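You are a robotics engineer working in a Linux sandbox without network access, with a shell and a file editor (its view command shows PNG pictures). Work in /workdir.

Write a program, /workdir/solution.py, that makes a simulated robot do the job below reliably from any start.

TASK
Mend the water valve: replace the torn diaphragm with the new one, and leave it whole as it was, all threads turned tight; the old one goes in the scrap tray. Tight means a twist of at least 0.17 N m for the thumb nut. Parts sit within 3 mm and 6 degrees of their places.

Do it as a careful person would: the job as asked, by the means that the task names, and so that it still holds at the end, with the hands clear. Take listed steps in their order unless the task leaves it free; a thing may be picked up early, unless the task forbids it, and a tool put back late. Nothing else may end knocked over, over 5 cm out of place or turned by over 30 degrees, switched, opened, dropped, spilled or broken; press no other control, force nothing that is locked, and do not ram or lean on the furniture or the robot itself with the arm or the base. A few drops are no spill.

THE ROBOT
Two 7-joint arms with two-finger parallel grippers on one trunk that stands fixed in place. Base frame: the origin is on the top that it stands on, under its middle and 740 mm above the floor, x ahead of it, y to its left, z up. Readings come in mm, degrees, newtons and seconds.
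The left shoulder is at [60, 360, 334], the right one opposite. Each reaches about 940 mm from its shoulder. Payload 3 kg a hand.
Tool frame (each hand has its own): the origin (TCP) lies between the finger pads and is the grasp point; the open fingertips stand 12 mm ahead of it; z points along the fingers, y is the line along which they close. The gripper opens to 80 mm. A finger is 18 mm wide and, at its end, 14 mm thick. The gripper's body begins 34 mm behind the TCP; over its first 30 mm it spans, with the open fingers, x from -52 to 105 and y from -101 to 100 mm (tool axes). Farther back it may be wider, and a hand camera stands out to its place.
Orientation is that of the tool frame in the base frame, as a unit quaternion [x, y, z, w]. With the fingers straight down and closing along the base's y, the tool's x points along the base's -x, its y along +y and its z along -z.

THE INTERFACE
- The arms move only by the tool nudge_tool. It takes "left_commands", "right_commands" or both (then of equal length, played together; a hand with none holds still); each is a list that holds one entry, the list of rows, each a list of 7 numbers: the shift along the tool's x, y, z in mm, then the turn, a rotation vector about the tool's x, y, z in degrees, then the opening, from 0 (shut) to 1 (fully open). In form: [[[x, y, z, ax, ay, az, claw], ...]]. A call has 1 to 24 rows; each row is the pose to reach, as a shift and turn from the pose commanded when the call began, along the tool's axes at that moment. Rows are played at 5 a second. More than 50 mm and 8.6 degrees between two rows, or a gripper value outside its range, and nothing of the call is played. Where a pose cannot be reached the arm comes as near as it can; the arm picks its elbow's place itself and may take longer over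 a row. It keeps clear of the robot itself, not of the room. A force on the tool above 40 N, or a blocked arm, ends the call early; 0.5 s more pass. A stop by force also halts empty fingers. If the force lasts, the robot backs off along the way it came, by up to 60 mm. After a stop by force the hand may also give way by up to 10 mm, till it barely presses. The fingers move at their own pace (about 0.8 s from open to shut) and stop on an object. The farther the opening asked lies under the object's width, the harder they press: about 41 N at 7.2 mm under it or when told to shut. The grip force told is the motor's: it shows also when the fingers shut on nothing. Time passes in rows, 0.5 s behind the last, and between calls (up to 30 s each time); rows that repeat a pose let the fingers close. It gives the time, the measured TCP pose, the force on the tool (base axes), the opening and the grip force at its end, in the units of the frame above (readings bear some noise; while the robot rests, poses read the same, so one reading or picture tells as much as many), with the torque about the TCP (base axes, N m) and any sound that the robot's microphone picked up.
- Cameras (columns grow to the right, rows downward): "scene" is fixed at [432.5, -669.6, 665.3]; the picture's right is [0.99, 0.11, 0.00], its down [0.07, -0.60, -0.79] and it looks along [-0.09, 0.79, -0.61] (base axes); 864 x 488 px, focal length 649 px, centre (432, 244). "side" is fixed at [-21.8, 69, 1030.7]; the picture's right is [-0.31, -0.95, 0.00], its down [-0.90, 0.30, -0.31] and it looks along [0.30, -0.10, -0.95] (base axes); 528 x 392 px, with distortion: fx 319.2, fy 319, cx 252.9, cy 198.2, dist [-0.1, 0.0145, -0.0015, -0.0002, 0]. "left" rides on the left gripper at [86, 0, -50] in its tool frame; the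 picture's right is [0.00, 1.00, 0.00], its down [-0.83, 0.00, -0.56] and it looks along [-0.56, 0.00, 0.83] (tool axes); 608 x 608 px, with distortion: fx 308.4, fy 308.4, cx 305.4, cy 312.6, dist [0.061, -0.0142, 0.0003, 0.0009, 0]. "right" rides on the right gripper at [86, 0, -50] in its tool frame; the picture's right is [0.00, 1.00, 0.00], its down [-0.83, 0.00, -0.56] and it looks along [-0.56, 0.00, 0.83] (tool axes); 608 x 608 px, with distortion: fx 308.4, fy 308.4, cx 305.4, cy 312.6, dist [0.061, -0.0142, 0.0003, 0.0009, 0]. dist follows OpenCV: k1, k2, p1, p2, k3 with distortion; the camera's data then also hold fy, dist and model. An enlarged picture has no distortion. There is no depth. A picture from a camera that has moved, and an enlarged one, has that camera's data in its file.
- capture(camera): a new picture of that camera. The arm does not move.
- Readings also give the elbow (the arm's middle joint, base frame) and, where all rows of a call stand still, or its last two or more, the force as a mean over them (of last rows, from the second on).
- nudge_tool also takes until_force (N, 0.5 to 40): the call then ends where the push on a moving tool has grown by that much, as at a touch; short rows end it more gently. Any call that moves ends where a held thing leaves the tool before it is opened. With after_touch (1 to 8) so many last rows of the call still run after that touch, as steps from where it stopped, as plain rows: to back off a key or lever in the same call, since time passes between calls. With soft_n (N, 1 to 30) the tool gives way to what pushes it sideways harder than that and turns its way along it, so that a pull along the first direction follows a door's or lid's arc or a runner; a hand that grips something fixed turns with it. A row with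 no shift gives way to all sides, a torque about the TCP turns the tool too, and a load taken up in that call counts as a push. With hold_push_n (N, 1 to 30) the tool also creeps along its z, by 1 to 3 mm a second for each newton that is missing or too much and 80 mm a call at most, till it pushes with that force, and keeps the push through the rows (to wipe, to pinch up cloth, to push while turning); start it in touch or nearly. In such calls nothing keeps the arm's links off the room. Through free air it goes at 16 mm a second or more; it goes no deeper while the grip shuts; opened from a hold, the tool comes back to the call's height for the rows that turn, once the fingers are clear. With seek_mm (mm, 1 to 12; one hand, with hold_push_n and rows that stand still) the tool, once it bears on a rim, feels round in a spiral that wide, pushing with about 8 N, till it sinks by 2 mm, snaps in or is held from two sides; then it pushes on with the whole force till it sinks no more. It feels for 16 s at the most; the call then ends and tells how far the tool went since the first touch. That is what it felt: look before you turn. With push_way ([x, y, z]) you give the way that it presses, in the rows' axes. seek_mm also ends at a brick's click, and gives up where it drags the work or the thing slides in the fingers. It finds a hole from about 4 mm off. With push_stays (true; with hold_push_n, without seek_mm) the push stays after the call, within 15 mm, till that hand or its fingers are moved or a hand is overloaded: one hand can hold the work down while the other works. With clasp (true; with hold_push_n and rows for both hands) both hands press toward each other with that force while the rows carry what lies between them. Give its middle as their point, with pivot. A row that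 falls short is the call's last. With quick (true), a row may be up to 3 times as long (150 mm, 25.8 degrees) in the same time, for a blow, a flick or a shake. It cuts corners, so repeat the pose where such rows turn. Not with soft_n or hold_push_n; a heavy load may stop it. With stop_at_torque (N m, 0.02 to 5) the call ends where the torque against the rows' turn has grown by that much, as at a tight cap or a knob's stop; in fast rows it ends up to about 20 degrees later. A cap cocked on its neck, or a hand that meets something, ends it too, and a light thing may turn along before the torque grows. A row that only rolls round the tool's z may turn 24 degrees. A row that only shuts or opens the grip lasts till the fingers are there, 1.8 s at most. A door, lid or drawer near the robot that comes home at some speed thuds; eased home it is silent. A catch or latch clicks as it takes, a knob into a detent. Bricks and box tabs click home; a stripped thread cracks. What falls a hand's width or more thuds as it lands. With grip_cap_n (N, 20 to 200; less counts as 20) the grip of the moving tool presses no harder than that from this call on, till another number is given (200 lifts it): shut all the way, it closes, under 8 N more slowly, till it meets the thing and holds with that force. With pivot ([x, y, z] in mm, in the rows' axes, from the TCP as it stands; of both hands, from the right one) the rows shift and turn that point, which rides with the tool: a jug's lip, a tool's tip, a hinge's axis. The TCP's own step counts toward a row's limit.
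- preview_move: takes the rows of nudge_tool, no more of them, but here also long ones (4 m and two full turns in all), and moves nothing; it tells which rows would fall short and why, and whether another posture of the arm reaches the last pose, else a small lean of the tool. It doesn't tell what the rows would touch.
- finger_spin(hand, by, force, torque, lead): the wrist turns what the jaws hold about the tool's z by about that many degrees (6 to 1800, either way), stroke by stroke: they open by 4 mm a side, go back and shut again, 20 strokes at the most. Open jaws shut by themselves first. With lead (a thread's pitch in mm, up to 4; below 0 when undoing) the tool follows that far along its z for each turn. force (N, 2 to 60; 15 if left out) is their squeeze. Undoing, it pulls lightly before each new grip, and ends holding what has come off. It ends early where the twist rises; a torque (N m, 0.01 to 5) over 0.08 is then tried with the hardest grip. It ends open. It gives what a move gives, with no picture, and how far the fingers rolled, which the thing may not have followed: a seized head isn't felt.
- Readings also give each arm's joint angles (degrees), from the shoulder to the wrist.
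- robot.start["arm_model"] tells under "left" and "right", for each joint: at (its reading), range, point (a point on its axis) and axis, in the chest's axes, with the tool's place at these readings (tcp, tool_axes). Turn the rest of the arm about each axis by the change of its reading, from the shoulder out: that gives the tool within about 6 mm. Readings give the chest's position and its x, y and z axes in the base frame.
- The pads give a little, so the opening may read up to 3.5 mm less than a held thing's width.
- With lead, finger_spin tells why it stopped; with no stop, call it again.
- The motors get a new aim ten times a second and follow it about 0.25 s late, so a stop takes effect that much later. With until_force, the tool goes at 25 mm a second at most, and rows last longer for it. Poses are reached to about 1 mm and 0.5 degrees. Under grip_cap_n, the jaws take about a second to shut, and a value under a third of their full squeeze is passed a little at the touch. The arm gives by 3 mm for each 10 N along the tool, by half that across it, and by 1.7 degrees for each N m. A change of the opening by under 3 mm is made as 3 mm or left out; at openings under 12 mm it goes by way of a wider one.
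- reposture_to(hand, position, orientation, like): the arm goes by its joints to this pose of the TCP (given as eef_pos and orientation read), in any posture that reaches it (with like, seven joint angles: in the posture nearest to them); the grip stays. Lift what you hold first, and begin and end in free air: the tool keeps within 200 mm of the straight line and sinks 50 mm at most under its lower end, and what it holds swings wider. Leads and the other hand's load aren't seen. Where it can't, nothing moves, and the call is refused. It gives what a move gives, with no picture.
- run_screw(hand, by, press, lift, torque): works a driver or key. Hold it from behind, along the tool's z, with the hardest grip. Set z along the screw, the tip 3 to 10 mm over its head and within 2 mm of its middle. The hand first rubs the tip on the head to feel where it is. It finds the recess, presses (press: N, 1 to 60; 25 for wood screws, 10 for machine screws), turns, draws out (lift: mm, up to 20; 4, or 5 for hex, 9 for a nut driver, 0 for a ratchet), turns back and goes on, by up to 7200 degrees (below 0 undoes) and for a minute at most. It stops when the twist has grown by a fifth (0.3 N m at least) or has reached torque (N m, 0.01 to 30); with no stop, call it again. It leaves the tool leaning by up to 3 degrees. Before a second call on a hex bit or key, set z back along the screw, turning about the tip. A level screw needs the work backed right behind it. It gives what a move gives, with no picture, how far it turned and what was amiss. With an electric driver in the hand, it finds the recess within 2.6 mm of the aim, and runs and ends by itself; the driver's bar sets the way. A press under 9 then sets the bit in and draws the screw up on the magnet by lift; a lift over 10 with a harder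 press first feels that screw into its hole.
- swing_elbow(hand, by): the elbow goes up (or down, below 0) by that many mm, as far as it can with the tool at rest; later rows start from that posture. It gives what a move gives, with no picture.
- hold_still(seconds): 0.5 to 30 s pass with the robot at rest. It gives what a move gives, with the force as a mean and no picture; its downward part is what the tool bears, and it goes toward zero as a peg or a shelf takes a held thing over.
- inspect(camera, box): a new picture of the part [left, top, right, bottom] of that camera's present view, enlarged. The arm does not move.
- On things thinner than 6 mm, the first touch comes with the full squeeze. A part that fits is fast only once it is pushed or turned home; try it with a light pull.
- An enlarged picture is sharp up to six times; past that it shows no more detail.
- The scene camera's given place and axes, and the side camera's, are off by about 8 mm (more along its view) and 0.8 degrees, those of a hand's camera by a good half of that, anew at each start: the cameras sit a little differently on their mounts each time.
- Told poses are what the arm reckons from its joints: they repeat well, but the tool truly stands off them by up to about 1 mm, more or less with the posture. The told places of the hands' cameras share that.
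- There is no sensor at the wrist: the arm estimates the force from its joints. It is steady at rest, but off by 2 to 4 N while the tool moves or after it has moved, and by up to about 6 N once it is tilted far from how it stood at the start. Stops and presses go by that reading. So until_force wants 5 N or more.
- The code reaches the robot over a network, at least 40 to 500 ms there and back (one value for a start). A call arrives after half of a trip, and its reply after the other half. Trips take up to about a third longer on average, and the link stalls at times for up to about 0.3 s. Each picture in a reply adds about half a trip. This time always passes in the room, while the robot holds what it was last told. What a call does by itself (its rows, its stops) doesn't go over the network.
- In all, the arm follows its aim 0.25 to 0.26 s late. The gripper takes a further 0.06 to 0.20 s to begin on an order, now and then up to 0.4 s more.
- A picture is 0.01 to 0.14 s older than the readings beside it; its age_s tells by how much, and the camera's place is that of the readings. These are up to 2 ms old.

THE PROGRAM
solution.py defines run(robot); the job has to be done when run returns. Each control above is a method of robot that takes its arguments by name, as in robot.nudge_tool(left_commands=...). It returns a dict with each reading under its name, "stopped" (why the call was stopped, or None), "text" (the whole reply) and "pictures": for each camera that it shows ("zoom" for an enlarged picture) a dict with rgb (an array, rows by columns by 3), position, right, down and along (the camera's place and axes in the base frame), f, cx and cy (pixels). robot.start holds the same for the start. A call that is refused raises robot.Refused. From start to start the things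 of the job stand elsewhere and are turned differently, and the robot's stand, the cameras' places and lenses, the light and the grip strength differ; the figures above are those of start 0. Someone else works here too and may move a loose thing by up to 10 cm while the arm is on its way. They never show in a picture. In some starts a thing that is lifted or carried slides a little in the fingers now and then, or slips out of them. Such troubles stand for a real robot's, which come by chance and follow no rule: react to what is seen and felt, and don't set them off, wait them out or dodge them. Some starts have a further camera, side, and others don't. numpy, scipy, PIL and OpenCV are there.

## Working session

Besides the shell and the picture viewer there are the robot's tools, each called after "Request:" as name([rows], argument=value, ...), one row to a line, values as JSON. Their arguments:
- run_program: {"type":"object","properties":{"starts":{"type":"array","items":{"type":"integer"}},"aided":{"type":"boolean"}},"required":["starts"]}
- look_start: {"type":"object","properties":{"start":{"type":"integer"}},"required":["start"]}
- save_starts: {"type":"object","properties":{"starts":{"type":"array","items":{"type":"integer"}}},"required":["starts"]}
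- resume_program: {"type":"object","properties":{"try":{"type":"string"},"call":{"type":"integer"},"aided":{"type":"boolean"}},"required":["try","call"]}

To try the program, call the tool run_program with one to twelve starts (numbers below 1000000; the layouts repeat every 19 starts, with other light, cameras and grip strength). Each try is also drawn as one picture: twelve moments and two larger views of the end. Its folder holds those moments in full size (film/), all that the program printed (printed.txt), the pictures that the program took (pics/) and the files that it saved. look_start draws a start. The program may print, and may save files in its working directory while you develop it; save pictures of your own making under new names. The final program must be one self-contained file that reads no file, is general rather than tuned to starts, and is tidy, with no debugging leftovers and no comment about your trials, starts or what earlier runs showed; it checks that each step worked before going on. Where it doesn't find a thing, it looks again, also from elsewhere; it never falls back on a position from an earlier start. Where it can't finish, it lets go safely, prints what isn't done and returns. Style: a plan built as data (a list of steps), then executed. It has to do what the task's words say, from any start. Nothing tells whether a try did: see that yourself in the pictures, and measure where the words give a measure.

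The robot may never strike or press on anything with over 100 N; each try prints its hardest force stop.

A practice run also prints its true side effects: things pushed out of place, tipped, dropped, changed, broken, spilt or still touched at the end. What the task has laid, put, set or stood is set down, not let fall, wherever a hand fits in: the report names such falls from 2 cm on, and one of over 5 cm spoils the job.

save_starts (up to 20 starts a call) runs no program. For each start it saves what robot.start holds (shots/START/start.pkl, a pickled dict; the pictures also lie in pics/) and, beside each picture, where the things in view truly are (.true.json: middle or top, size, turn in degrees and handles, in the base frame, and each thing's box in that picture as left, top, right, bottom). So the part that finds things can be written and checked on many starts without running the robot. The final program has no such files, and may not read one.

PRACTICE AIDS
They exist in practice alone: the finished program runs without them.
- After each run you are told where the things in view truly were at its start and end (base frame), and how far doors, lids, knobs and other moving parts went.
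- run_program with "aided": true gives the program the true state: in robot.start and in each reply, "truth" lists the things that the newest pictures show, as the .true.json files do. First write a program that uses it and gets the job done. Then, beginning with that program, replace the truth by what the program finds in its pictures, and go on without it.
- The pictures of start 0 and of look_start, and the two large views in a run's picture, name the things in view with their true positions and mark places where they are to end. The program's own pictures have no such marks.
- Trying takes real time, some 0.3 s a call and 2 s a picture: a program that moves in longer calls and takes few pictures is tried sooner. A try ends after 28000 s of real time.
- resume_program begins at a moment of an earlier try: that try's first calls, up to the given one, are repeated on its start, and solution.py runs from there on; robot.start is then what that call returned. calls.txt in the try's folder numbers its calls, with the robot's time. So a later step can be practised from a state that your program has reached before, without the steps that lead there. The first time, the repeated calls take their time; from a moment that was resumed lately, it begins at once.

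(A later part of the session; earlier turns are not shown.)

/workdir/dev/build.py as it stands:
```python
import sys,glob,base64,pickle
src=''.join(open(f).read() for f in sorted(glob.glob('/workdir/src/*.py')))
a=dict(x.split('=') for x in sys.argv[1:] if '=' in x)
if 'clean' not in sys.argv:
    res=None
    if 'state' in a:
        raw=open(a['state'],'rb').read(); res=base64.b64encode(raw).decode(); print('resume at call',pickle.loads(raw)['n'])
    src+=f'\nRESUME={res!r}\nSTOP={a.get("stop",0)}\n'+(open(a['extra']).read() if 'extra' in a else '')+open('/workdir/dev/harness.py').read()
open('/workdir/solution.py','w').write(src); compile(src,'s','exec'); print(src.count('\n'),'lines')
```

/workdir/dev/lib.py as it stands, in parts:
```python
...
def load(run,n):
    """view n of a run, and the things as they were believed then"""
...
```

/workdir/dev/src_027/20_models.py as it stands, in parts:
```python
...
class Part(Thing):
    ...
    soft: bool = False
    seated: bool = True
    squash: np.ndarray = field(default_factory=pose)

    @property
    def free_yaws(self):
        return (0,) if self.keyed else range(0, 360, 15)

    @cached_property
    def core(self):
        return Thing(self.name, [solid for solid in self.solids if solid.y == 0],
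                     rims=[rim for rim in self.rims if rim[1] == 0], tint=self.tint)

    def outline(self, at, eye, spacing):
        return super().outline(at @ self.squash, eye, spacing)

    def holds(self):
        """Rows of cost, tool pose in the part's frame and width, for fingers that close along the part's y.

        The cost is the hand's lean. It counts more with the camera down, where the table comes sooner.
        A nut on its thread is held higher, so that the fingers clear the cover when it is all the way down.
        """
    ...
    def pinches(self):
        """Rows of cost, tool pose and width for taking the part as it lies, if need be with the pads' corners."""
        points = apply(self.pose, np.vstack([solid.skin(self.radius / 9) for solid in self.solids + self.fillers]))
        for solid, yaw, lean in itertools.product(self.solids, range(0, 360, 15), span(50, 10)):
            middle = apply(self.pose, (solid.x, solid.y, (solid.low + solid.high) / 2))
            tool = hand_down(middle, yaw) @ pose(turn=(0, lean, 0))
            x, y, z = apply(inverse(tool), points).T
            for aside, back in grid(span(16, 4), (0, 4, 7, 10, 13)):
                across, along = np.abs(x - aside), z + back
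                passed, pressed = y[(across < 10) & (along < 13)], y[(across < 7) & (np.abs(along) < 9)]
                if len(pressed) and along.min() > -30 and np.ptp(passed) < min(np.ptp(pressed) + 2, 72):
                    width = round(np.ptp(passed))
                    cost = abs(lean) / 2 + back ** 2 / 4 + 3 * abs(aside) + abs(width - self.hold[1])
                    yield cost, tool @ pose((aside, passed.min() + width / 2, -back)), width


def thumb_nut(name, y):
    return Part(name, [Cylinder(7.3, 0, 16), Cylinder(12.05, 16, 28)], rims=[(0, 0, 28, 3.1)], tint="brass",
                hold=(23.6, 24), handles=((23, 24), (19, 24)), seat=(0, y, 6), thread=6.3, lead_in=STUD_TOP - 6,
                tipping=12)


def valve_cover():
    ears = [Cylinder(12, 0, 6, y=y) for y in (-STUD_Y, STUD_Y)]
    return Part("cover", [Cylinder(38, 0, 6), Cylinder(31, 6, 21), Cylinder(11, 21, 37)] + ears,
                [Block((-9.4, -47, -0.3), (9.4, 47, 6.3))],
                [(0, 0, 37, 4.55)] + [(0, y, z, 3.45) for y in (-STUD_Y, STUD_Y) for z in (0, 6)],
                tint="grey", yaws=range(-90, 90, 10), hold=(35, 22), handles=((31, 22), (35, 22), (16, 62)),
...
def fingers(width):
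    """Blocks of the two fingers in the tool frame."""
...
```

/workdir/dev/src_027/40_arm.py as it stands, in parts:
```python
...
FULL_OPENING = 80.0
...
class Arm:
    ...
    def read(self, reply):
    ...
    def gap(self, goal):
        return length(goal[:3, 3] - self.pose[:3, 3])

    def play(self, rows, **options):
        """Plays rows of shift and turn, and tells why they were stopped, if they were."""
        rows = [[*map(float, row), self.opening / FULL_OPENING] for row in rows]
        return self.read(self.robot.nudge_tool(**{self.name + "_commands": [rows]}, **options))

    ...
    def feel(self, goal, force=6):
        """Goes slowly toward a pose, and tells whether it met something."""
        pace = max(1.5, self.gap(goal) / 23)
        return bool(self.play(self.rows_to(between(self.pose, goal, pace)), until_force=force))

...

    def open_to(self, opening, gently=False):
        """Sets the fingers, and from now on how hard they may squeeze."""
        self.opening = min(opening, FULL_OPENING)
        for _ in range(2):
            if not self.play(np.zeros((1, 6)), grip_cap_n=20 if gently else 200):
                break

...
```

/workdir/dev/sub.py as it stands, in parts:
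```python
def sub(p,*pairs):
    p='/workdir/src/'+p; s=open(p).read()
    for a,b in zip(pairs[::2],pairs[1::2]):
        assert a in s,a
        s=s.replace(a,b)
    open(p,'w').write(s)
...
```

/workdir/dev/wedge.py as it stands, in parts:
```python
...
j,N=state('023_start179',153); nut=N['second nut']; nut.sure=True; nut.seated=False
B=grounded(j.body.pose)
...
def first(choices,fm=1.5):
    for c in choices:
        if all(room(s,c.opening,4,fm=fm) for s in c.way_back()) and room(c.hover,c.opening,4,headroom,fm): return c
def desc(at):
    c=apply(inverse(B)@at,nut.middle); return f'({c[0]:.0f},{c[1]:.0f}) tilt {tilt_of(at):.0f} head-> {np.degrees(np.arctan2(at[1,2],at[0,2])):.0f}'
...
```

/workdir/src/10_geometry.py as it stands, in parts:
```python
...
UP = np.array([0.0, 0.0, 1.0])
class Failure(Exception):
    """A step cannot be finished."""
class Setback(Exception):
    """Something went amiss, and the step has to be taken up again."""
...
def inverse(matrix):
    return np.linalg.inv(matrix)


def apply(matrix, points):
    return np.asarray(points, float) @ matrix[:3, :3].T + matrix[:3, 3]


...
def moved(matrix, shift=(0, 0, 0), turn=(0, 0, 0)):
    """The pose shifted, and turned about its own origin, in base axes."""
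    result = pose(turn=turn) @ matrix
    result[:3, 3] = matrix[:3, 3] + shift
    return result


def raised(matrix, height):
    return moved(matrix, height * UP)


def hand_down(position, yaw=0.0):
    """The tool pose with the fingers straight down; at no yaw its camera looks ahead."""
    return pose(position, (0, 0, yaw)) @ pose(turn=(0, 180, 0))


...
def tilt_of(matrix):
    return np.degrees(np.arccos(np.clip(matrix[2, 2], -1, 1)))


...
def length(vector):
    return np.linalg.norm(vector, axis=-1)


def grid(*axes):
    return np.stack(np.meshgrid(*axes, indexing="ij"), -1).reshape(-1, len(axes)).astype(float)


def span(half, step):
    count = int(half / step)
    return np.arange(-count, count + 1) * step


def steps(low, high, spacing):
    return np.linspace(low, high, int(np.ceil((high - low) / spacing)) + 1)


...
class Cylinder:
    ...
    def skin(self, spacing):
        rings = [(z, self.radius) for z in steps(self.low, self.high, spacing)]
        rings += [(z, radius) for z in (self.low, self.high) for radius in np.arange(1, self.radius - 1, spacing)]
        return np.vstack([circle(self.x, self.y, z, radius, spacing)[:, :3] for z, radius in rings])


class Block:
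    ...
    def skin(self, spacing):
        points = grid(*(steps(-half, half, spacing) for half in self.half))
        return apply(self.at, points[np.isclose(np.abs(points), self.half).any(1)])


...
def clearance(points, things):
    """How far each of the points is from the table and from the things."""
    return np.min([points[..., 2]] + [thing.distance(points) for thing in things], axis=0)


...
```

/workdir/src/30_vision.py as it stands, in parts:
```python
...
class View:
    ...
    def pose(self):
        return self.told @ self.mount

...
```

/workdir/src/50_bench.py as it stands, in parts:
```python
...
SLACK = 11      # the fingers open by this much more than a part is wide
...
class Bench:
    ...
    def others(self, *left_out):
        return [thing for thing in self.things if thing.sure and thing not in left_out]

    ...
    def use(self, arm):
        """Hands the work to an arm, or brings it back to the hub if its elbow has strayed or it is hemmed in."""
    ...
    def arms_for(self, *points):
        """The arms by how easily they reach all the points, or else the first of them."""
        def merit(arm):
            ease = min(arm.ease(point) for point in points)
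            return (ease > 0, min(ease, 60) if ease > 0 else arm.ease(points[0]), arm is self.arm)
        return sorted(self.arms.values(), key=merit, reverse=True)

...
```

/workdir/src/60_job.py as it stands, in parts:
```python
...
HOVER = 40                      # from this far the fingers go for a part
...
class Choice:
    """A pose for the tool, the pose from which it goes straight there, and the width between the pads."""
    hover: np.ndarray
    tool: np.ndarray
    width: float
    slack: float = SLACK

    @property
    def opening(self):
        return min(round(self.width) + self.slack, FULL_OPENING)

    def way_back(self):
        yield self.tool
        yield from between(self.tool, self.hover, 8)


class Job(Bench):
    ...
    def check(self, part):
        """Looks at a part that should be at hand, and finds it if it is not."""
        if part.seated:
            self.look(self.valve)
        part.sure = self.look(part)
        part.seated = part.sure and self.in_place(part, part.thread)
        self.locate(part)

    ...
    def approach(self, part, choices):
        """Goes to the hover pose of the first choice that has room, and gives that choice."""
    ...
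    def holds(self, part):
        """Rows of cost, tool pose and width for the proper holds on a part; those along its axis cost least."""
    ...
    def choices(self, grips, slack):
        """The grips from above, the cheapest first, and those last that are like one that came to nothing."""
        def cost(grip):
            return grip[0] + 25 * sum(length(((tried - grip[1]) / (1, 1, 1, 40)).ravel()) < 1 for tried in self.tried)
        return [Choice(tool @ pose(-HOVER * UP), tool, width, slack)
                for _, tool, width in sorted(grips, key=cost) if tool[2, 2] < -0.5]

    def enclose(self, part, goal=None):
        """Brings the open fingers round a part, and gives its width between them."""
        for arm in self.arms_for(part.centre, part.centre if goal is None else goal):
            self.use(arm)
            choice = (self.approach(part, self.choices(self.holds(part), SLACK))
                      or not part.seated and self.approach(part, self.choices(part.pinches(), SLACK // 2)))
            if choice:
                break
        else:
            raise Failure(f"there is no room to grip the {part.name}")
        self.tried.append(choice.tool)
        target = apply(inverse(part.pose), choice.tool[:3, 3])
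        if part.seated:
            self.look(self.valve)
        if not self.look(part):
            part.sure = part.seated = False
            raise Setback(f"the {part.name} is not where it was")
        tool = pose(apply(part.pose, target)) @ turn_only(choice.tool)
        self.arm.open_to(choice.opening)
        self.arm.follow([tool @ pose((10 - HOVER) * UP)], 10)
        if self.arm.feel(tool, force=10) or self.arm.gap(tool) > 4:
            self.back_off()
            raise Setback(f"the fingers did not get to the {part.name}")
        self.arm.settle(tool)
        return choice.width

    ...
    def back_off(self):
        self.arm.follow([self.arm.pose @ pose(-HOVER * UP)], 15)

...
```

View /workdir/pics/s233_a.png

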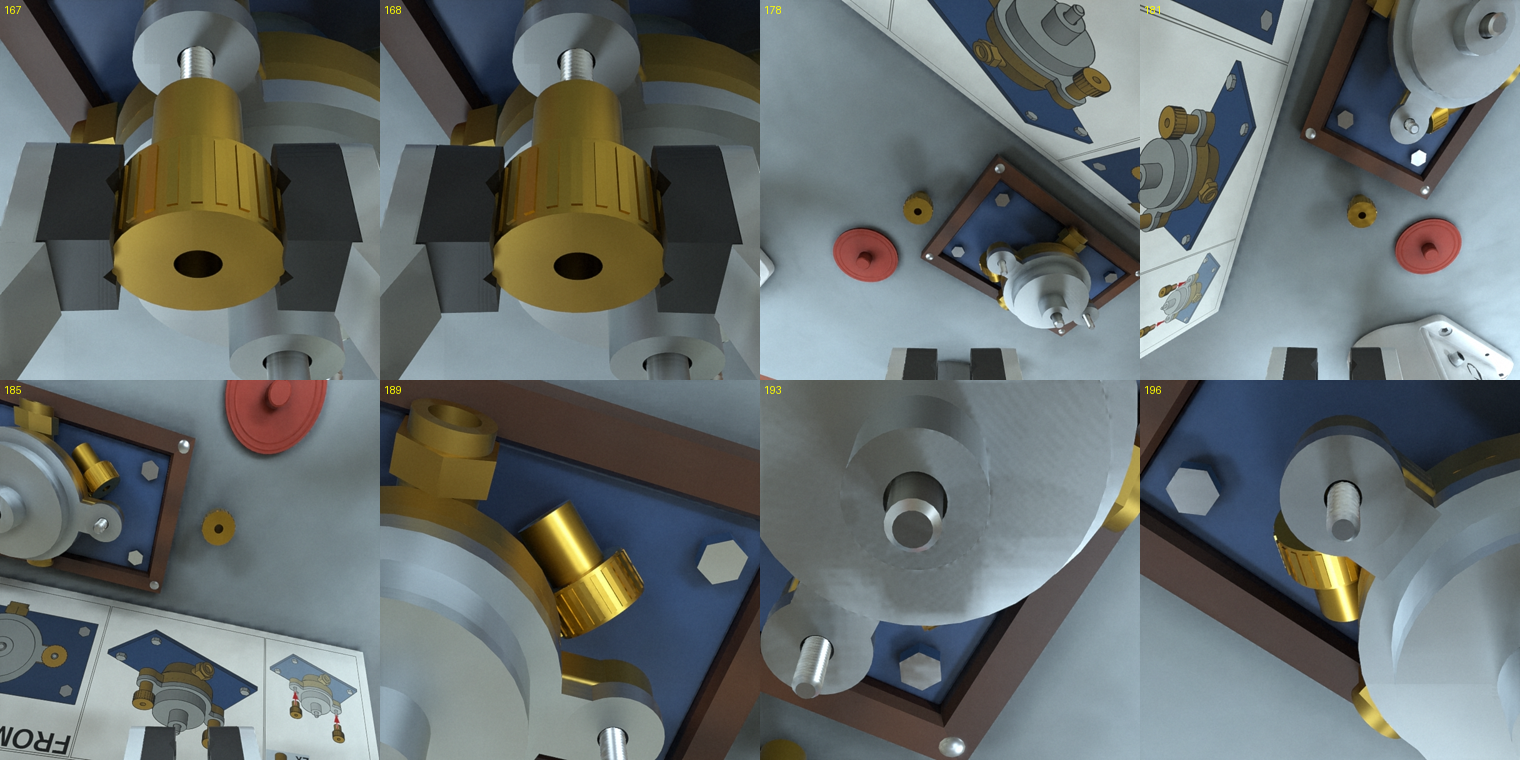

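```bash
cd /workdir && cp -r src dev/src_028 && cat dev/st.py && cat > dev/wedge3.py <<'E'
__name__='x'
exec(open('/workdir/dev/wedge.py').read())
def tangent(az,head,skew=0,tilt=90):
    R=pose(turn=(az+90*head+skew)*UP)@pose(turn=(0,tilt,0))
    for r in np.arange(36,60,.5):
        at=B@pose((r*np.cos(np.radians(az)),r*np.sin(np.radians(az)),0))@R@pose(-nut.middle)
        at=raised(at,7.6-apply(at,nut.skin)[:,2].min())
        if clearance(apply(at,nut.skin),j.others(nut)).min()>-.3: return at
if sys.argv[1] in('1','-1'):
  bad=[]
  for az in range(120,150,6):
   for skew in (0,-12*int(sys.argv[1])):
    at=tangent(az,int(sys.argv[1]),skew)
    if at is None: continue
    nut.pose=at; t=time.time()
    i=0 if first(j.choices(j.holds(nut),SLACK)) else 1 if first(j.choices(nut.pinches(),SLACK//2),.5) else 2
    print(az,desc(at),i,f'{time.time()-t:.0f}s',flush=True)
    if i==2: bad.append(at)
  for az in range(78,120,8):
    at=tangent(az,int(sys.argv[1])); nut.pose=at; t=time.time()
    i=0 if first(j.choices(j.holds(nut),SLACK)) else 1 if first(j.choices(nut.pinches(),SLACK//2),.5) else 2
    print(az,desc(at),i,f'{time.time()-t:.0f}s',flush=True)
    if i==2: bad.append(at)
  pickle.dump(bad,open(f'/workdir/dev/badt{sys.argv[1]}.pkl','wb'))
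  for at in pickle.load(open(f'/workdir/dev/bad{(int(sys.argv[1])+1)//2}.pkl','rb')): print('old',desc(at))
E
(OMP_NUM_THREADS=1 timeout 560 python dev/wedge3.py 1 > /tmp/o1 2>&1 &  OMP_NUM_THREADS=1 timeout 560 python dev/wedge3.py -1 > /tmp/o2 2>&1; wait); cat /tmp/o1 /tmp/o2
```

```text
"""a Job as it stood at view n of a run"""
exec(open('/workdir/dev/mock.py').read().split("if __name__")[0])
import re
def state(run,n):
    global M,OUT,L
    E=pickle.load(open(f'/workdir/runs/{run}/views.pkl','rb')); e=[e for e in E if e['n']<=n][-1]
    M=Mock(int(run.split('start')[1])%19); OUT=[]; L={}; j=Job(M)
    for t in j.things: t.pose,t.sure,t.seated=e['things'][t.name]
    for l in open(f'/workdir/runs/{run}/printed.txt'):
        m=re.match(r'\s+#(\d+) .* q (\[[^]]*\])',l)
        if m and int(m[1])<=n: q=eval(m[2])
    a=j.arm=j.arms[e['arm']]; M.put(a.name,e['pose'] if e['n']==n else a.tool_at(np.array(q,float))); M.r[a.name+'_joint angles']=q; M.r[a.name+'_width']=e['width']; a.read(dict(M.r,stopped=None))
    N={t.name:t for t in j.things}
    if e['load'] and e['n']==n: a.take(N[e['load']]); a.opening=0; M.w=e['width']+1
    return j,N
120 (-21,37) tilt 90 head-> -150 1 11s
120 (-21,36) tilt 90 head-> -162 2 12s
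126 (-25,34) tilt 90 head-> -144 1 11s
126 (-24,34) tilt 90 head-> -156 2 12s
132 (-28,32) tilt 90 head-> -138 2 12s
132 (-28,31) tilt 90 head-> -150 1 12s
138 (-32,28) tilt 90 head-> -132 1 11s
138 (-31,28) tilt 90 head-> -144 1 11s
78 (9,42) tilt 90 head-> 168 1 6s
86 (3,42) tilt 90 head-> 176 1 6s
94 (-3,42) tilt 90 head-> -176 1 5s
102 (-9,42) tilt 90 head-> -168 1 9s
110 (-15,40) tilt 90 head-> -160 1 12s
118 (-20,38) tilt 90 head-> -152 1 12s
old (40,19) tilt 90 head-> 163
old (3,15) tilt 90 head-> -44
old (20,40) tilt 0 head-> 0
old (3,12) tilt 0 head-> 0
old (12,43) tilt 90 head-> 108
120 (-21,37) tilt 90 head-> 30 1 12s
120 (-21,36) tilt 90 head-> 42 1 11s
126 (-25,34) tilt 90 head-> 36 1 11s
126 (-24,34) tilt 90 head-> 48 2 12s
132 (-28,32) tilt 90 head-> 42 1 12s
132 (-28,31) tilt 90 head-> 54 1 11s
138 (-32,28) tilt 90 head-> 48 2 12s
138 (-31,28) tilt 90 head-> 60 1 11s
144 (-34,25) tilt 90 head-> 54 1 11s
144 (-34,25) tilt 90 head-> 66 1 11s
78 (9,42) tilt 90 head-> -12 1 9s
86 (3,42) tilt 90 head-> -4 1 6s
94 (-3,42) tilt 90 head-> 4 1 6s
102 (-9,42) tilt 90 head-> 12 1 7s
110 (-15,40) tilt 90 head-> 20 1 10s
118 (-20,38) tilt 90 head-> 28 2 11s
old (2,11) tilt 180 head-> 7
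old (29,38) tilt 90 head-> 144
old (29,34) tilt 90 head-> -59
old (7,52) tilt 180 head-> -151
old (27,36) tilt 90 head-> -130
old (26,40) tilt 83 head-> -50
old (20,44) tilt 83 head-> -147
old (16,46) tilt 180 head-> 24
old (3,11) tilt 90 head-> -130
old (9,52) tilt 180 head-> 150
```

```bash
cd /workdir && cat > dev/e.py <<'E'
from sub import *
sub('20_models.py','''    def outline(self, at, eye, spacing):
        return super()''','''    @cached_property
    def fine_skin(self):
        return np.vstack([solid.skin(self.radius / 9) for solid in self.solids + self.fillers])

    def outline(self, at, eye, spacing):
        return super()''',
'''        points = apply(self.pose, np.vstack([solid.skin(self.radius / 9) for solid in self.solids + self.fillers]))
''','',
'''            x, y, z = apply(inverse(tool), points).T
''','''            x, y, z = apply(inverse(tool) @ self.pose, self.fine_skin).T
''',
'''                    yield cost, tool @ pose((aside, passed.min() + width / 2, -back)), width
''','''                    yield cost, tool @ pose((aside, passed.min() + width / 2, -back)), width

    def touches(self, yaw):
        """Tool poses with the shut fingertips on the part, and how far it can roll under them along the tool's x."""
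        for lean in (0, -10, -20, -30):
            tool = hand_down(self.centre, yaw) @ pose(turn=(0, lean, 0))
            x, y, z = apply(inverse(tool) @ self.pose, self.fine_skin).T
            for ahead, aside in grid(span(self.radius, self.radius / 18), span(self.radius + 4, self.radius / 5)):
                under = (np.abs(x - ahead) < 9) & (np.abs(y - aside) < 14)
                depth = z[under].min(initial=np.inf)
                touched = x[under & (z < depth + 0.3) & (np.abs(y - aside) < 11)]
                if len(touched):
                    yield tool @ pose((ahead, aside, depth - 12)), min(touched.mean() - ahead + 7.5, 8)
''')
sub('40_arm.py','''    def open_to(self, opening, gently=False):''','''    def rub(self, distance):
        """Goes slowly along the tool's x while pressing lightly along the fingers."""
        self.play(np.outer(steps(0, distance, 1), [1, 0, 0, 0, 0, 0]), hold_push_n=7)

    def open_to(self, opening, gently=False):''')
sub('60_job.py','''    slack: float = SLACK

''','''    slack: float = SLACK
    draw: float = 0.0  # how far the tool goes on along its x

''','''        yield self.tool
''','''        yield self.tool
        if self.draw:
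            yield self.tool @ pose((self.draw, 0, 0))
''','''    def enclose(self, part, goal=None):''','''    def rakes(self, part):
        """The ways to draw the fingertips over a part, those first that gain the most room above it."""
        others, rakes = self.others(part) + [self.trunk], []
        for yaw in range(0, 360, 15):
            before, after = clearance(apply(hand_down(part.centre + 20 * UP, yaw), [(0, 0, 0), (8, 0, 0)]), others)
            if after > before + 3:
                rakes += [((after - before) * run - tool[2, 0] ** 2 * 40, tool, run)
                          for tool, run in part.touches(yaw) if run > 1.5]
        return [Choice(tool @ pose(-HOVER * UP), tool, 0, 0, 2 * run)
                for _, tool, run in sorted(rakes, key=lambda rake: -rake[0])]

    def rake(self, part):
        """Rolls or drags a part that no grip gets at toward the open, under the shut fingertips."""
        for arm in self.arms_for(part.centre):
            self.use(arm)
            choice = not part.seated and self.approach(part, self.rakes(part))
            if choice:
                break
        else:
            raise Failure(f"there is no room to grip the {part.name}")
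        arm.open_to(0)
        if arm.feel(choice.tool @ pose(5 * UP)) and arm.gap(choice.tool) < 5:
            arm.rub(choice.draw)
            part.pose = moved(part.pose, choice.tool[:3, 0] * (1, 1, 0) * choice.draw / 2)
        self.back_off()
        arm.open_to(FULL_OPENING / 2)
        self.check(part)

    def enclose(self, part, goal=None):''',
'''        else:
            raise Failure(f"there is no room to grip the {part.name}")
        self.tried''','''        else:
            cranny = part.centre
            for _ in range(3):
                if length(part.centre - cranny) < 8:
                    self.rake(part)
            raise Setback(f"the {part.name} had to be drawn into the open")
        self.tried''')
E
cd dev && python e.py && cd .. && cat > dev/wedge4.py <<'E'
__name__='x'
exec(open('/workdir/dev/wedge.py').read())
for f in sys.argv[1:]:
  for at in pickle.load(open(f'/workdir/dev/{f}.pkl','rb')):
    nut.pose=at; out=[desc(at)]; c0=nut.centre
    for k in range(3):
        if length(nut.centre-c0)>=8: break
        t=time.time(); R=j.rakes(nut); c=first(R) or first(R,.5)
        if c is None: out.append(f'NONE of {len(R)} {time.time()-t:.0f}s'); break
        out.append(f'[way {np.degrees(np.arctan2(c.tool[1,0],c.tool[0,0])):.0f} lean {180-tilt_of(c.tool):.0f} z {c.tool[2,3]:.0f} draw {c.draw:.1f} {time.time()-t:.0f}s]')
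        nut.pose=moved(nut.pose,c.tool[:3,0]*(1,1,0)*c.draw/2)
    print(*out,flush=True)
E
(OMP_NUM_THREADS=1 timeout 560 python dev/wedge4.py badt1 bad1 > /tmp/o1 2>&1 &  OMP_NUM_THREADS=1 timeout 560 python dev/wedge4.py badt-1 bad0 > /tmp/o2 2>&1; wait); cat /tmp/o1 /tmp/o2
```

```text
(-21,36) tilt 90 head-> -162 [way 120 lean 20 z 42 draw 16.0 2s] [way 135 lean 10 z 45 draw 16.0 1s]
(-24,34) tilt 90 head-> -156 [way 135 lean 20 z 43 draw 16.0 3s] [way 120 lean 0 z 44 draw 15.8 1s]
(-28,32) tilt 90 head-> -138 [way 150 lean 20 z 43 draw 16.0 3s] [way 135 lean 10 z 44 draw 16.0 1s]
(40,19) tilt 90 head-> 163 [way -0 lean 10 z 40 draw 16.0 3s] [way 75 lean 20 z 44 draw 16.0 1s]
(3,15) tilt 90 head-> -44 NONE of 0 0s
(20,40) tilt 0 head-> 0 [way 45 lean 10 z 49 draw 16.0 1s] [way 30 lean 10 z 49 draw 16.0 1s]
(3,12) tilt 0 head-> 0 NONE of 0 0s
(12,43) tilt 90 head-> 108 [way -0 lean 30 z 39 draw 13.4 4s] [way 15 lean 30 z 41 draw 16.0 3s]
(-24,34) tilt 90 head-> 48 [way 120 lean 30 z 43 draw 16.0 4s] [way 120 lean 10 z 44 draw 16.0 1s]
(-32,28) tilt 90 head-> 48 [way 120 lean 20 z 43 draw 16.0 3s] [way 135 lean 10 z 44 draw 16.0 1s]
(-20,38) tilt 90 head-> 28 [way 135 lean 20 z 38 draw 16.0 2s] [way 135 lean 10 z 39 draw 16.0 1s]
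(2,11) tilt 180 head-> 7 NONE of 0 0s
(29,38) tilt 90 head-> 144 [way 60 lean 10 z 39 draw 16.0 1s] [way 45 lean 10 z 45 draw 16.0 1s]
(29,34) tilt 90 head-> -59 [way 60 lean 20 z 42 draw 16.0 2s] [way 45 lean 10 z 44 draw 16.0 1s]
(7,52) tilt 180 head-> -151 [way 30 lean 10 z 31 draw 5.6 11s] [way 30 lean 10 z 31 draw 5.6 11s] [way 15 lean 30 z 46 draw 13.2 6s]
(27,36) tilt 90 head-> -130 [way 60 lean 10 z 40 draw 16.0 1s] [way 60 lean 10 z 44 draw 16.0 1s]
(26,40) tilt 83 head-> -50 [way 60 lean 20 z 44 draw 16.0 1s] [way 30 lean 10 z 46 draw 16.0 1s]
(20,44) tilt 83 head-> -147 [way 30 lean 10 z 38 draw 16.0 0s] [way 15 lean 10 z 44 draw 16.0 0s]
(16,46) tilt 180 head-> 24 [way -0 lean 20 z 47 draw 16.0 1s] [way 15 lean 10 z 49 draw 16.0 1s]
(3,11) tilt 90 head-> -130 NONE of 0 0s
(9,52) tilt 180 head-> 150 [way 15 lean 30 z 29 draw 8.7 10s] [way -0 lean 20 z 47 draw 12.3 6s]
```

```bash
cd /workdir && python dev/build.py
```

```text
1855 lines
```

Request:
run_program(starts=[233,223])

```text
start 233: the program ran to its end; ended at 757 s after 354 calls; force stops 0; side effects: none; picture: runs/029_start233/film.png
truly, at the start (base frame, mm): new diaphragm middle [135.0, 194.0, 8.0], turned -103.0 degrees; push plate middle [230.0, 49.0, 70.0], turned -90.0 degrees; valve cover middle [230.0, 49.0, 65.0], turned -90.0 degrees; thumb nut middle [230.0, 101.0, 67.0], turned -90.0 degrees; thumb nut middle [230.0, -3.0, 66.0], turned -90.0 degrees; cal scrap top [321.0, -196.0, 4.0], turned -117.0 degrees; leaflet middle [406.0, 162.0, 133.0], turned -89.0 degrees; scrap tray middle [321.0, -196.0, 11.0], turned -117.0 degrees
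truly, at the end (base frame, mm): new diaphragm middle [135.0, 194.0, 8.0], turned -103.0 degrees; push plate middle [230.0, 51.0, 70.0], turned -90.0 degrees; valve cover middle [230.0, 51.0, 65.0], turned -90.0 degrees; thumb nut middle [230.0, 103.0, 66.0], turned -90.0 degrees; thumb nut middle [565.0, -208.0, 14.0], turned -29.0 degrees; cal scrap top [321.0, -196.0, 4.0], turned -117.0 degrees

start 223: the program ran to its end; ended at 1044 s after 565 calls; force stops 0; side effects: none; picture: runs/029_start223/film.png
truly, at the start (base frame, mm): new diaphragm middle [282.0, 280.0, 8.0], turned -30.0 degrees; push plate middle [280.0, -1.0, 70.0], turned -90.0 degrees; valve cover middle [280.0, -1.0, 65.0], turned -90.0 degrees; thumb nut middle [280.0, 51.0, 67.0], turned -90.0 degrees; thumb nut middle [280.0, -53.0, 66.0], turned -90.0 degrees; cal scrap top [262.0, -253.0, 4.0], turned -67.0 degrees; leaflet middle [551.0, -55.0, 133.0], turned -102.0 degrees; scrap tray middle [262.0, -253.0, 11.0], turned -67.0 degrees; water valve body middle [280.0, 0.0, 35.0], turned -90.0 degrees
truly, at the end (base frame, mm): new diaphragm middle [280.0, 2.0, 50.0], turned -30.0 degrees; push plate middle [280.0, 1.0, 70.0], turned -90.0 degrees; valve cover middle [279.0, 1.0, 65.0], turned -90.0 degrees; thumb nut middle [280.0, 53.0, 66.0], turned -116.0 degrees; thumb nut middle [280.0, -51.0, 67.0], turned 77.0 degrees; torn diaphragm middle [263.0, -253.0, 12.0], turned -96.0 degrees; cal scrap top [262.0, -253.0, 4.0], turned -67.0 degrees
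```

```bash
cd /workdir && dev/ev 029 '*' 200 | cut -c1-260; cat dev/pv; grep -n "STEP\|SCAN\|nut:" runs/029_start233/printed.txt | cut -c1-200 | head -70
```

```text
--- 029_start223
The valve is mended.
END call 565 t 1043.8 wall 1331
--- 029_start233
set aside first nut: the first nut slipped out of the fingers
SCAN first nut|[101, 104, 107]|[232, 56, 20]|130| -> [347 152 74] tilt 159 merit 0.35 truth None (21s)
SCAN first nut|[111, 114, 117]|[347, 152, 74]|25| -> [356 155 65] tilt 75 merit 0.35 truth None (27s)
SCAN first nut|[121, 124, 127]|[330, 0, 20]|130| -> [ 206 -118 15] tilt 179 merit 0.56 truth None (28s)
SCAN first nut|[136, 139, 142]|[206, -118, 15]|25| -> [ 205 -118 14] tilt 180 merit 0.61 truth None (36s)
SCAN first nut|[168, 171, 174]|[446, -231, 20]|130| -> [ 464 -235 14] tilt 180 merit 0.61 truth None (23s)
SCAN first nut|[180, 183, 186]|[464, -235, 14]|25| -> [ 464 -236 14] tilt 180 merit 0.64 truth None (32s)
set aside first nut: the first nut does not stand upright yet
set aside first nut: the first nut is not where it was
SCAN first nut|[194, 197, 200]|[464, -236, 20]|130| -> [ 425 -268 14] tilt 180 merit 0.75 truth None (22s)
SCAN first nut|[225, 228, 231]|[446, -231, 20]|130| -> [ 464 -237 14] tilt 180 merit 0.77 truth None (20s)
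set aside first nut: the first nut does not stand upright yet
set aside first nut: the first nut does not stand upright yet
set aside first nut: the right arm was stopped on its way
set aside first nut: the right arm was stopped on its way
set aside first nut: the right arm was stopped on its way
set aside first nut: the right arm was stopped on its way
set aside first nut: the right arm was stopped on its way
set aside first nut: the right arm was stopped on its way
set aside first nut: the right arm was stopped on its way
set aside first nut: the right arm was stopped on its way
set aside first nut: the right arm was stopped on its way
set aside first nut: the right arm was stopped on its way
Stopped: too many setbacks 
set aside first nut: the right arm was stopped on its way
set aside first nut: the right arm was stopped on its way
set aside first nut: the right arm was stopped on its way
set aside first nut: the right arm was stopped on its way
set aside first nut: the right arm was stopped on its way
set aside first nut: the right arm was stopped on its way
set aside first nut: the right arm was stopped on its way
set aside first nut: the right arm was stopped on its way
set aside first nut: the right arm was stopped on its way
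set aside first nut: the right arm was stopped on its way
set aside first nut: the right arm was stopped on its way
set aside first nut: the right arm was stopped on its way
set aside first nut: the right arm was stopped on its way
set aside first nut: the right arm was stopped on its way
set aside first nut: the right arm was stopped on its way
set aside first nut: too many setbacks
free fingers: the right arm was stopped on its way
END call 354 t 757.1 wall 833
#!/bin/bash
# calls from..to, previews summed up
dev/lb $1 $2 $3 260 | sed -E 's/ F \[[^]]*\]//; s/ n[0-9]+ \[[^]]*\]//; s/\{.hand.: .(left|right).\} //' | awk '/preview/{k=$0; sub(/.*preview \(row [0-9]+: /,"",k); sub(/; short by[^;]*/,"",k); k=substr(k,1,70); c[k]++; next} {for(k in c) print "   [" c[k] "x " k "]"; delete c; print} END{for(k in c) print "   [" c[k] "x " k "]"}' | cut -c1-${4:-150}
1:== STEP 0 clear hands call 0 t 0 wall 0
8:== STEP 1 find valve call 6 t 13.7 wall 9
13:== STEP 2 calibrate left call 11 t 25.0 wall 24
26:== STEP 3 calibrate right call 25 t 56.0 wall 50
44:== STEP 4 survey leaflet call 45 t 93.8 wall 81
50:== STEP 5 unscrew first nut call 51 t 102.4 wall 92
54:  see#57 first nut: [229.56  -2.54  51.51] [ 1.3  -0.22 -0.03] moved [ 0.16  0.11 -0.04] sup 0.81 view 1.00 merit 0.81 (0.2s)
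88:  see#91 first nut: [229.39  -2.72  64.2 ] [ 1.54 -0.26 -0.03] moved [-0.04 -0.12 -0.15] sup 0.77 view 0.88 merit 0.77 (0.3s)
89:== STEP 6 set aside first nut call 91 t 210.1 wall 248
90:  see#92 first nut: [229.37  -2.71  64.19] [ 1.55 -0.25 -0.03] moved [-0.02  0.01 -0.01] sup 0.77 view 0.88 merit 0.77 (0.2s)
92:set aside first nut: the first nut slipped out of the fingers
99:  see#107 first nut: [270.05  40.2    0.  ] [-0. -0. -0.] moved [ 38.11 -16.15   0.  ] sup 0.20 view 0.43 merit 0.20 (0.5s)
100:  see#107 first nut: [235.21  -0.43  62.05] [ 2.31  1.03 -0.25] moved [5.83 2.28 3.76] sup 0.03 view 1.00 merit 0.03 (0.2s)
101:SCAN first nut|[101, 104, 107]|[232.0, 56.0, 20.0]|130| -> [347. 152.  74.] tilt 159 merit 0.35 truth None (21s)
105:  see#117 first nut: [346.92 151.81   0.  ] [0. 0. 0.] moved [0. 0. 0.] sup 0.00 view 0.00 merit 0.00 (0.5s)
106:  see#117 first nut: [229.39  -2.71  58.29] [ 0.49  0.09 -0.25] moved [-0.  0.  0.] sup 0.00 view 0.00 merit 0.00 (0.1s)
107:SCAN first nut|[111, 114, 117]|[347.0, 152.0, 74.0]|25| -> [356. 155.  65.] tilt 75 merit 0.35 truth None (27s)
111:  see#127 first nut: [ 203.74 -113.92   -0.  ] [ 0.  0. -0.] moved [-126.26 -113.92   -0.  ] sup 0.27 view 0.32 merit 0.23 (0.5s)
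112:  see#127 first nut: [237.04   3.68  53.84] [-0.58  0.11 -0.25] moved [ 7.65  6.39 -4.45] sup 0.01 view 0.99 merit 0.01 (0.2s)
113:SCAN first nut|[121, 124, 127]|[330.0, 0.0, 20.0]|130| -> [ 206. -118.   15.] tilt 179 merit 0.56 truth None (28s)
122:  see#142 first nut: [ 207.18 -113.85    0.03] [-0.01  0.01 -0.  ] moved [1.31 4.41 0.03] sup 0.16 view 1.00 merit 0.16 (0.9s)
123:  see#142 first nut: [229.39  -2.71  58.29] [ 0.49  0.09 -0.25] moved [-0.  0.  0.] sup 0.00 view 0.00 merit 0.00 (0.1s)
124:SCAN first nut|[136, 139, 142]|[206.0, -118.0, 15.0]|25| -> [ 205. -118.   14.] tilt 180 merit 0.61 truth None (36s)
128:  see#148 first nut: [ 205.7  -118.38   28.39] [  -0.01 -179.49   -0.97] moved [ 0.31 -0.17  0.37] sup 0.85 view 1.00 merit 0.85 (0.3s)
138:  see#158 first nut: [ 205.96 -117.94   68.21] [  -0.01 -179.73   -0.32] moved [ 0.16  0.04 -0.38] sup 0.90 view 0.91 merit 0.90 (0.3s)
143:  see#164 first nut: [ 443.99 -233.65   25.68] [-20.1  138.8  -19.01] moved [ 7.24 -5.37 -2.45] sup 0.13 view 1.00 merit 0.13 (0.3s)
147:  see#174 first nut: [ 463.62 -235.23   -0.01] [-0.  0.  0.] moved [17.17 -4.4  -0.01] sup 0.24 view 1.00 merit 0.24 (0.5s)
148:  see#174 first nut: [229.39  -2.71  58.29] [ 0.49  0.09 -0.25] moved [-0.  0.  0.] sup 0.00 view 0.00 merit 0.00 (0.0s)
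149:SCAN first nut|[168, 171, 174]|[446.0, -231.0, 20.0]|130| -> [ 464. -235.   14.] tilt 180 merit 0.61 truth None (23s)
155:  see#186 first nut: [ 462.97 -240.     -0.  ] [-0.01  0.   -0.  ] moved [-1.31 -4.76 -0.  ] sup 0.17 view 1.00 merit 0.17 (0.8s)
156:  see#186 first nut: [229.39  -2.71  58.29] [ 0.49  0.09 -0.25] moved [-0.  0.  0.] sup 0.00 view 0.00 merit 0.00 (0.0s)
157:SCAN first nut|[180, 183, 186]|[464.0, -235.0, 14.0]|25| -> [ 464. -236.   14.] tilt 180 merit 0.64 truth None (32s)
158:set aside first nut: the first nut does not stand upright yet
160:  see#190 first nut: [ 471.22 -242.16   29.27] [   0.44 -169.02    6.99] moved [ 6.83 -6.56  1.38] sup 0.07 view 1.00 merit 0.07 (0.3s)
161:set aside first nut: the first nut is not where it was
165:  see#200 first nut: [ 429.16 -266.04   -0.01] [ 0. -0.  0.] moved [-35.15 -30.48  -0.01] sup 0.23 view 1.00 merit 0.23 (0.5s)
166:  see#200 first nut: [229.39  -2.71  58.29] [ 0.49  0.09 -0.25] moved [-0.  0.  0.] sup 0.00 view 0.00 merit 0.00 (0.0s)
167:SCAN first nut|[194, 197, 200]|[464.0, -236.0, 20.0]|130| -> [ 425. -268.   14.] tilt 180 merit 0.75 truth None (22s)
170:  see#205 first nut: [ 424.92 -267.65   28.34] [  -0.   -179.5    -0.05] moved [ 0.39 -0.12  0.58] sup 0.79 view 1.00 merit 0.79 (0.3s)
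180:  see#215 first nut: [ 424.98 -267.15   68.46] [  -0.   -179.68   -0.14] moved [-0.04  0.2   0.02] sup 0.81 view 0.84 merit 0.81 (0.2s)
185:  see#221 first nut: [ 443.31 -231.97   27.09] [ 21.82 132.64 -12.49] moved [ 6.91 -3.52 -1.01] sup 0.12 view 1.00 merit 0.12 (0.3s)
189:  see#231 first nut: [ 463.32 -236.56   -0.03] [-0.  0.  0.] moved [17.21 -5.25 -0.03] sup 0.28 view 1.00 merit 0.28 (0.5s)
190:  see#231 first nut: [229.39  -2.71  58.29] [ 0.49  0.09 -0.25] moved [-0.  0.  0.] sup 0.00 view 0.00 merit 0.00 (0.0s)
191:SCAN first nut|[225, 228, 231]|[446.0, -231.0, 20.0]|130| -> [ 464. -237.   14.] tilt 180 merit 0.77 truth None (20s)
192:set aside first nut: the first nut does not stand upright yet
199:  see#240 first nut: [ 464.38 -236.81   27.86] [ -0.   179.58   0.22] moved [ 0.19  0.06 -0.11] sup 0.80 view 1.00 merit 0.80 (0.3s)
209:  see#250 first nut: [ 464.01 -236.88   67.66] [ -0.   179.89   0.03] moved [-0.16  0.33  0.21] sup 0.87 view 0.85 merit 0.87 (0.3s)
214:  see#256 first nut: [ 490.56 -232.72   11.98] [ 93.81 -74.85 116.71] moved [-4.61  6.9  -8.52] sup 0.80 view 1.00 merit 0.80 (0.3s)
215:set aside first nut: the first nut does not stand upright yet
218:  see#261 first nut: [ 490.61 -233.09   12.27] [ 94.48 -74.9  116.57] moved [ 0.05 -0.37  0.29] sup 0.67 view 1.00 merit 0.67 (0.2s)
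228:  see#271 first nut: [ 491.82 -232.78   52.07] [ 94.21 -74.77 116.78] moved [ 0.81  0.41 -0.09] sup 0.59 view 0.89 merit 0.59 (0.2s)
229:  see#271 first nut: [ 491.35 -232.3    52.05] [ 94.12 -74.7  116.88] moved [ 0.34  0.89 -0.12] sup 0.66 view 0.87 merit 0.66 (0.2s)
231:set aside first nut: the right arm was stopped on its way
232:  see#274 first nut: [ 497.6  -224.12   46.94] [ 24.03 -20.53  40.35] moved [-0.37 -0.49  0.12] sup 0.54 view 0.91 merit 0.54 (0.2s)
233:  see#274 first nut: [ 497.47 -223.82   47.12] [ 24.86 -20.59  40.44] moved [-0.5  -0.19  0.3 ] sup 0.54 view 0.92 merit 0.54 (0.2s)
235:set aside first nut: the right arm was stopped on its way
236:  see#277 first nut: [ 496.9  -223.89   47.49] [ 23.89 -20.07  39.7 ] moved [ 0.05  0.42 -0.25] sup 0.62 view 0.87 merit 0.62 (0.2s)
237:  see#277 first nut: [ 496.26 -223.27   48.3 ] [ 26.56 -19.64  40.12] moved [-0.59  1.04  0.57] sup 0.58 view 0.89 merit 0.58 (0.2s)
239:set aside first nut: the right arm was stopped on its way
240:  see#280 first nut: [ 495.37 -223.55   49.08] [ 26.89 -18.61  39.96] moved [-0.48  0.44  0.15] sup 0.58 view 0.90 merit 0.58 (0.2s)
241:  see#280 first nut: [ 495.95 -223.61   48.44] [ 25.33 -19.55  39.54] moved [ 0.1   0.37 -0.49] sup 0.60 view 0.88 merit 0.60 (0.2s)
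243:set aside first nut: the right arm was stopped on its way
244:  see#283 first nut: [ 495.41 -224.8    49.2 ] [ 23.82 -19.    38.76] moved [ 0.09 -0.35  0.09] sup 0.58 view 0.89 merit 0.58 (0.2s)
245:  see#283 first nut: [ 495.33 -224.59   49.23] [ 24.33 -19.    38.82] moved [ 0.02 -0.14  0.12] sup 0.60 view 0.89 merit 0.60 (0.2s)
247:set aside first nut: the right arm was stopped on its way
248:  see#286 first nut: [ 495.22 -224.79   49.43] [ 23.44 -18.7   38.32] moved [ 0.19  0.01 -0.  ] sup 0.60 view 0.87 merit 0.60 (0.2s)
249:  see#286 first nut: [ 495.16 -224.68   49.5 ] [ 23.74 -18.68  38.35] moved [0.13 0.12 0.07] sup 0.62 view 0.88 merit 0.62 (0.2s)
251:set aside first nut: the right arm was stopped on its way
252:  see#289 first nut: [ 494.89 -225.46   49.8 ] [ 22.96 -18.54  37.99] moved [ 0.24  0.06 -0.29] sup 0.61 view 0.89 merit 0.61 (0.2s)
253:  see#289 first nut: [ 494.62 -225.24   50.  ] [ 23.72 -18.27  38.14] moved [-0.04  0.29 -0.09] sup 0.61 view 0.89 merit 0.61 (0.2s)
```

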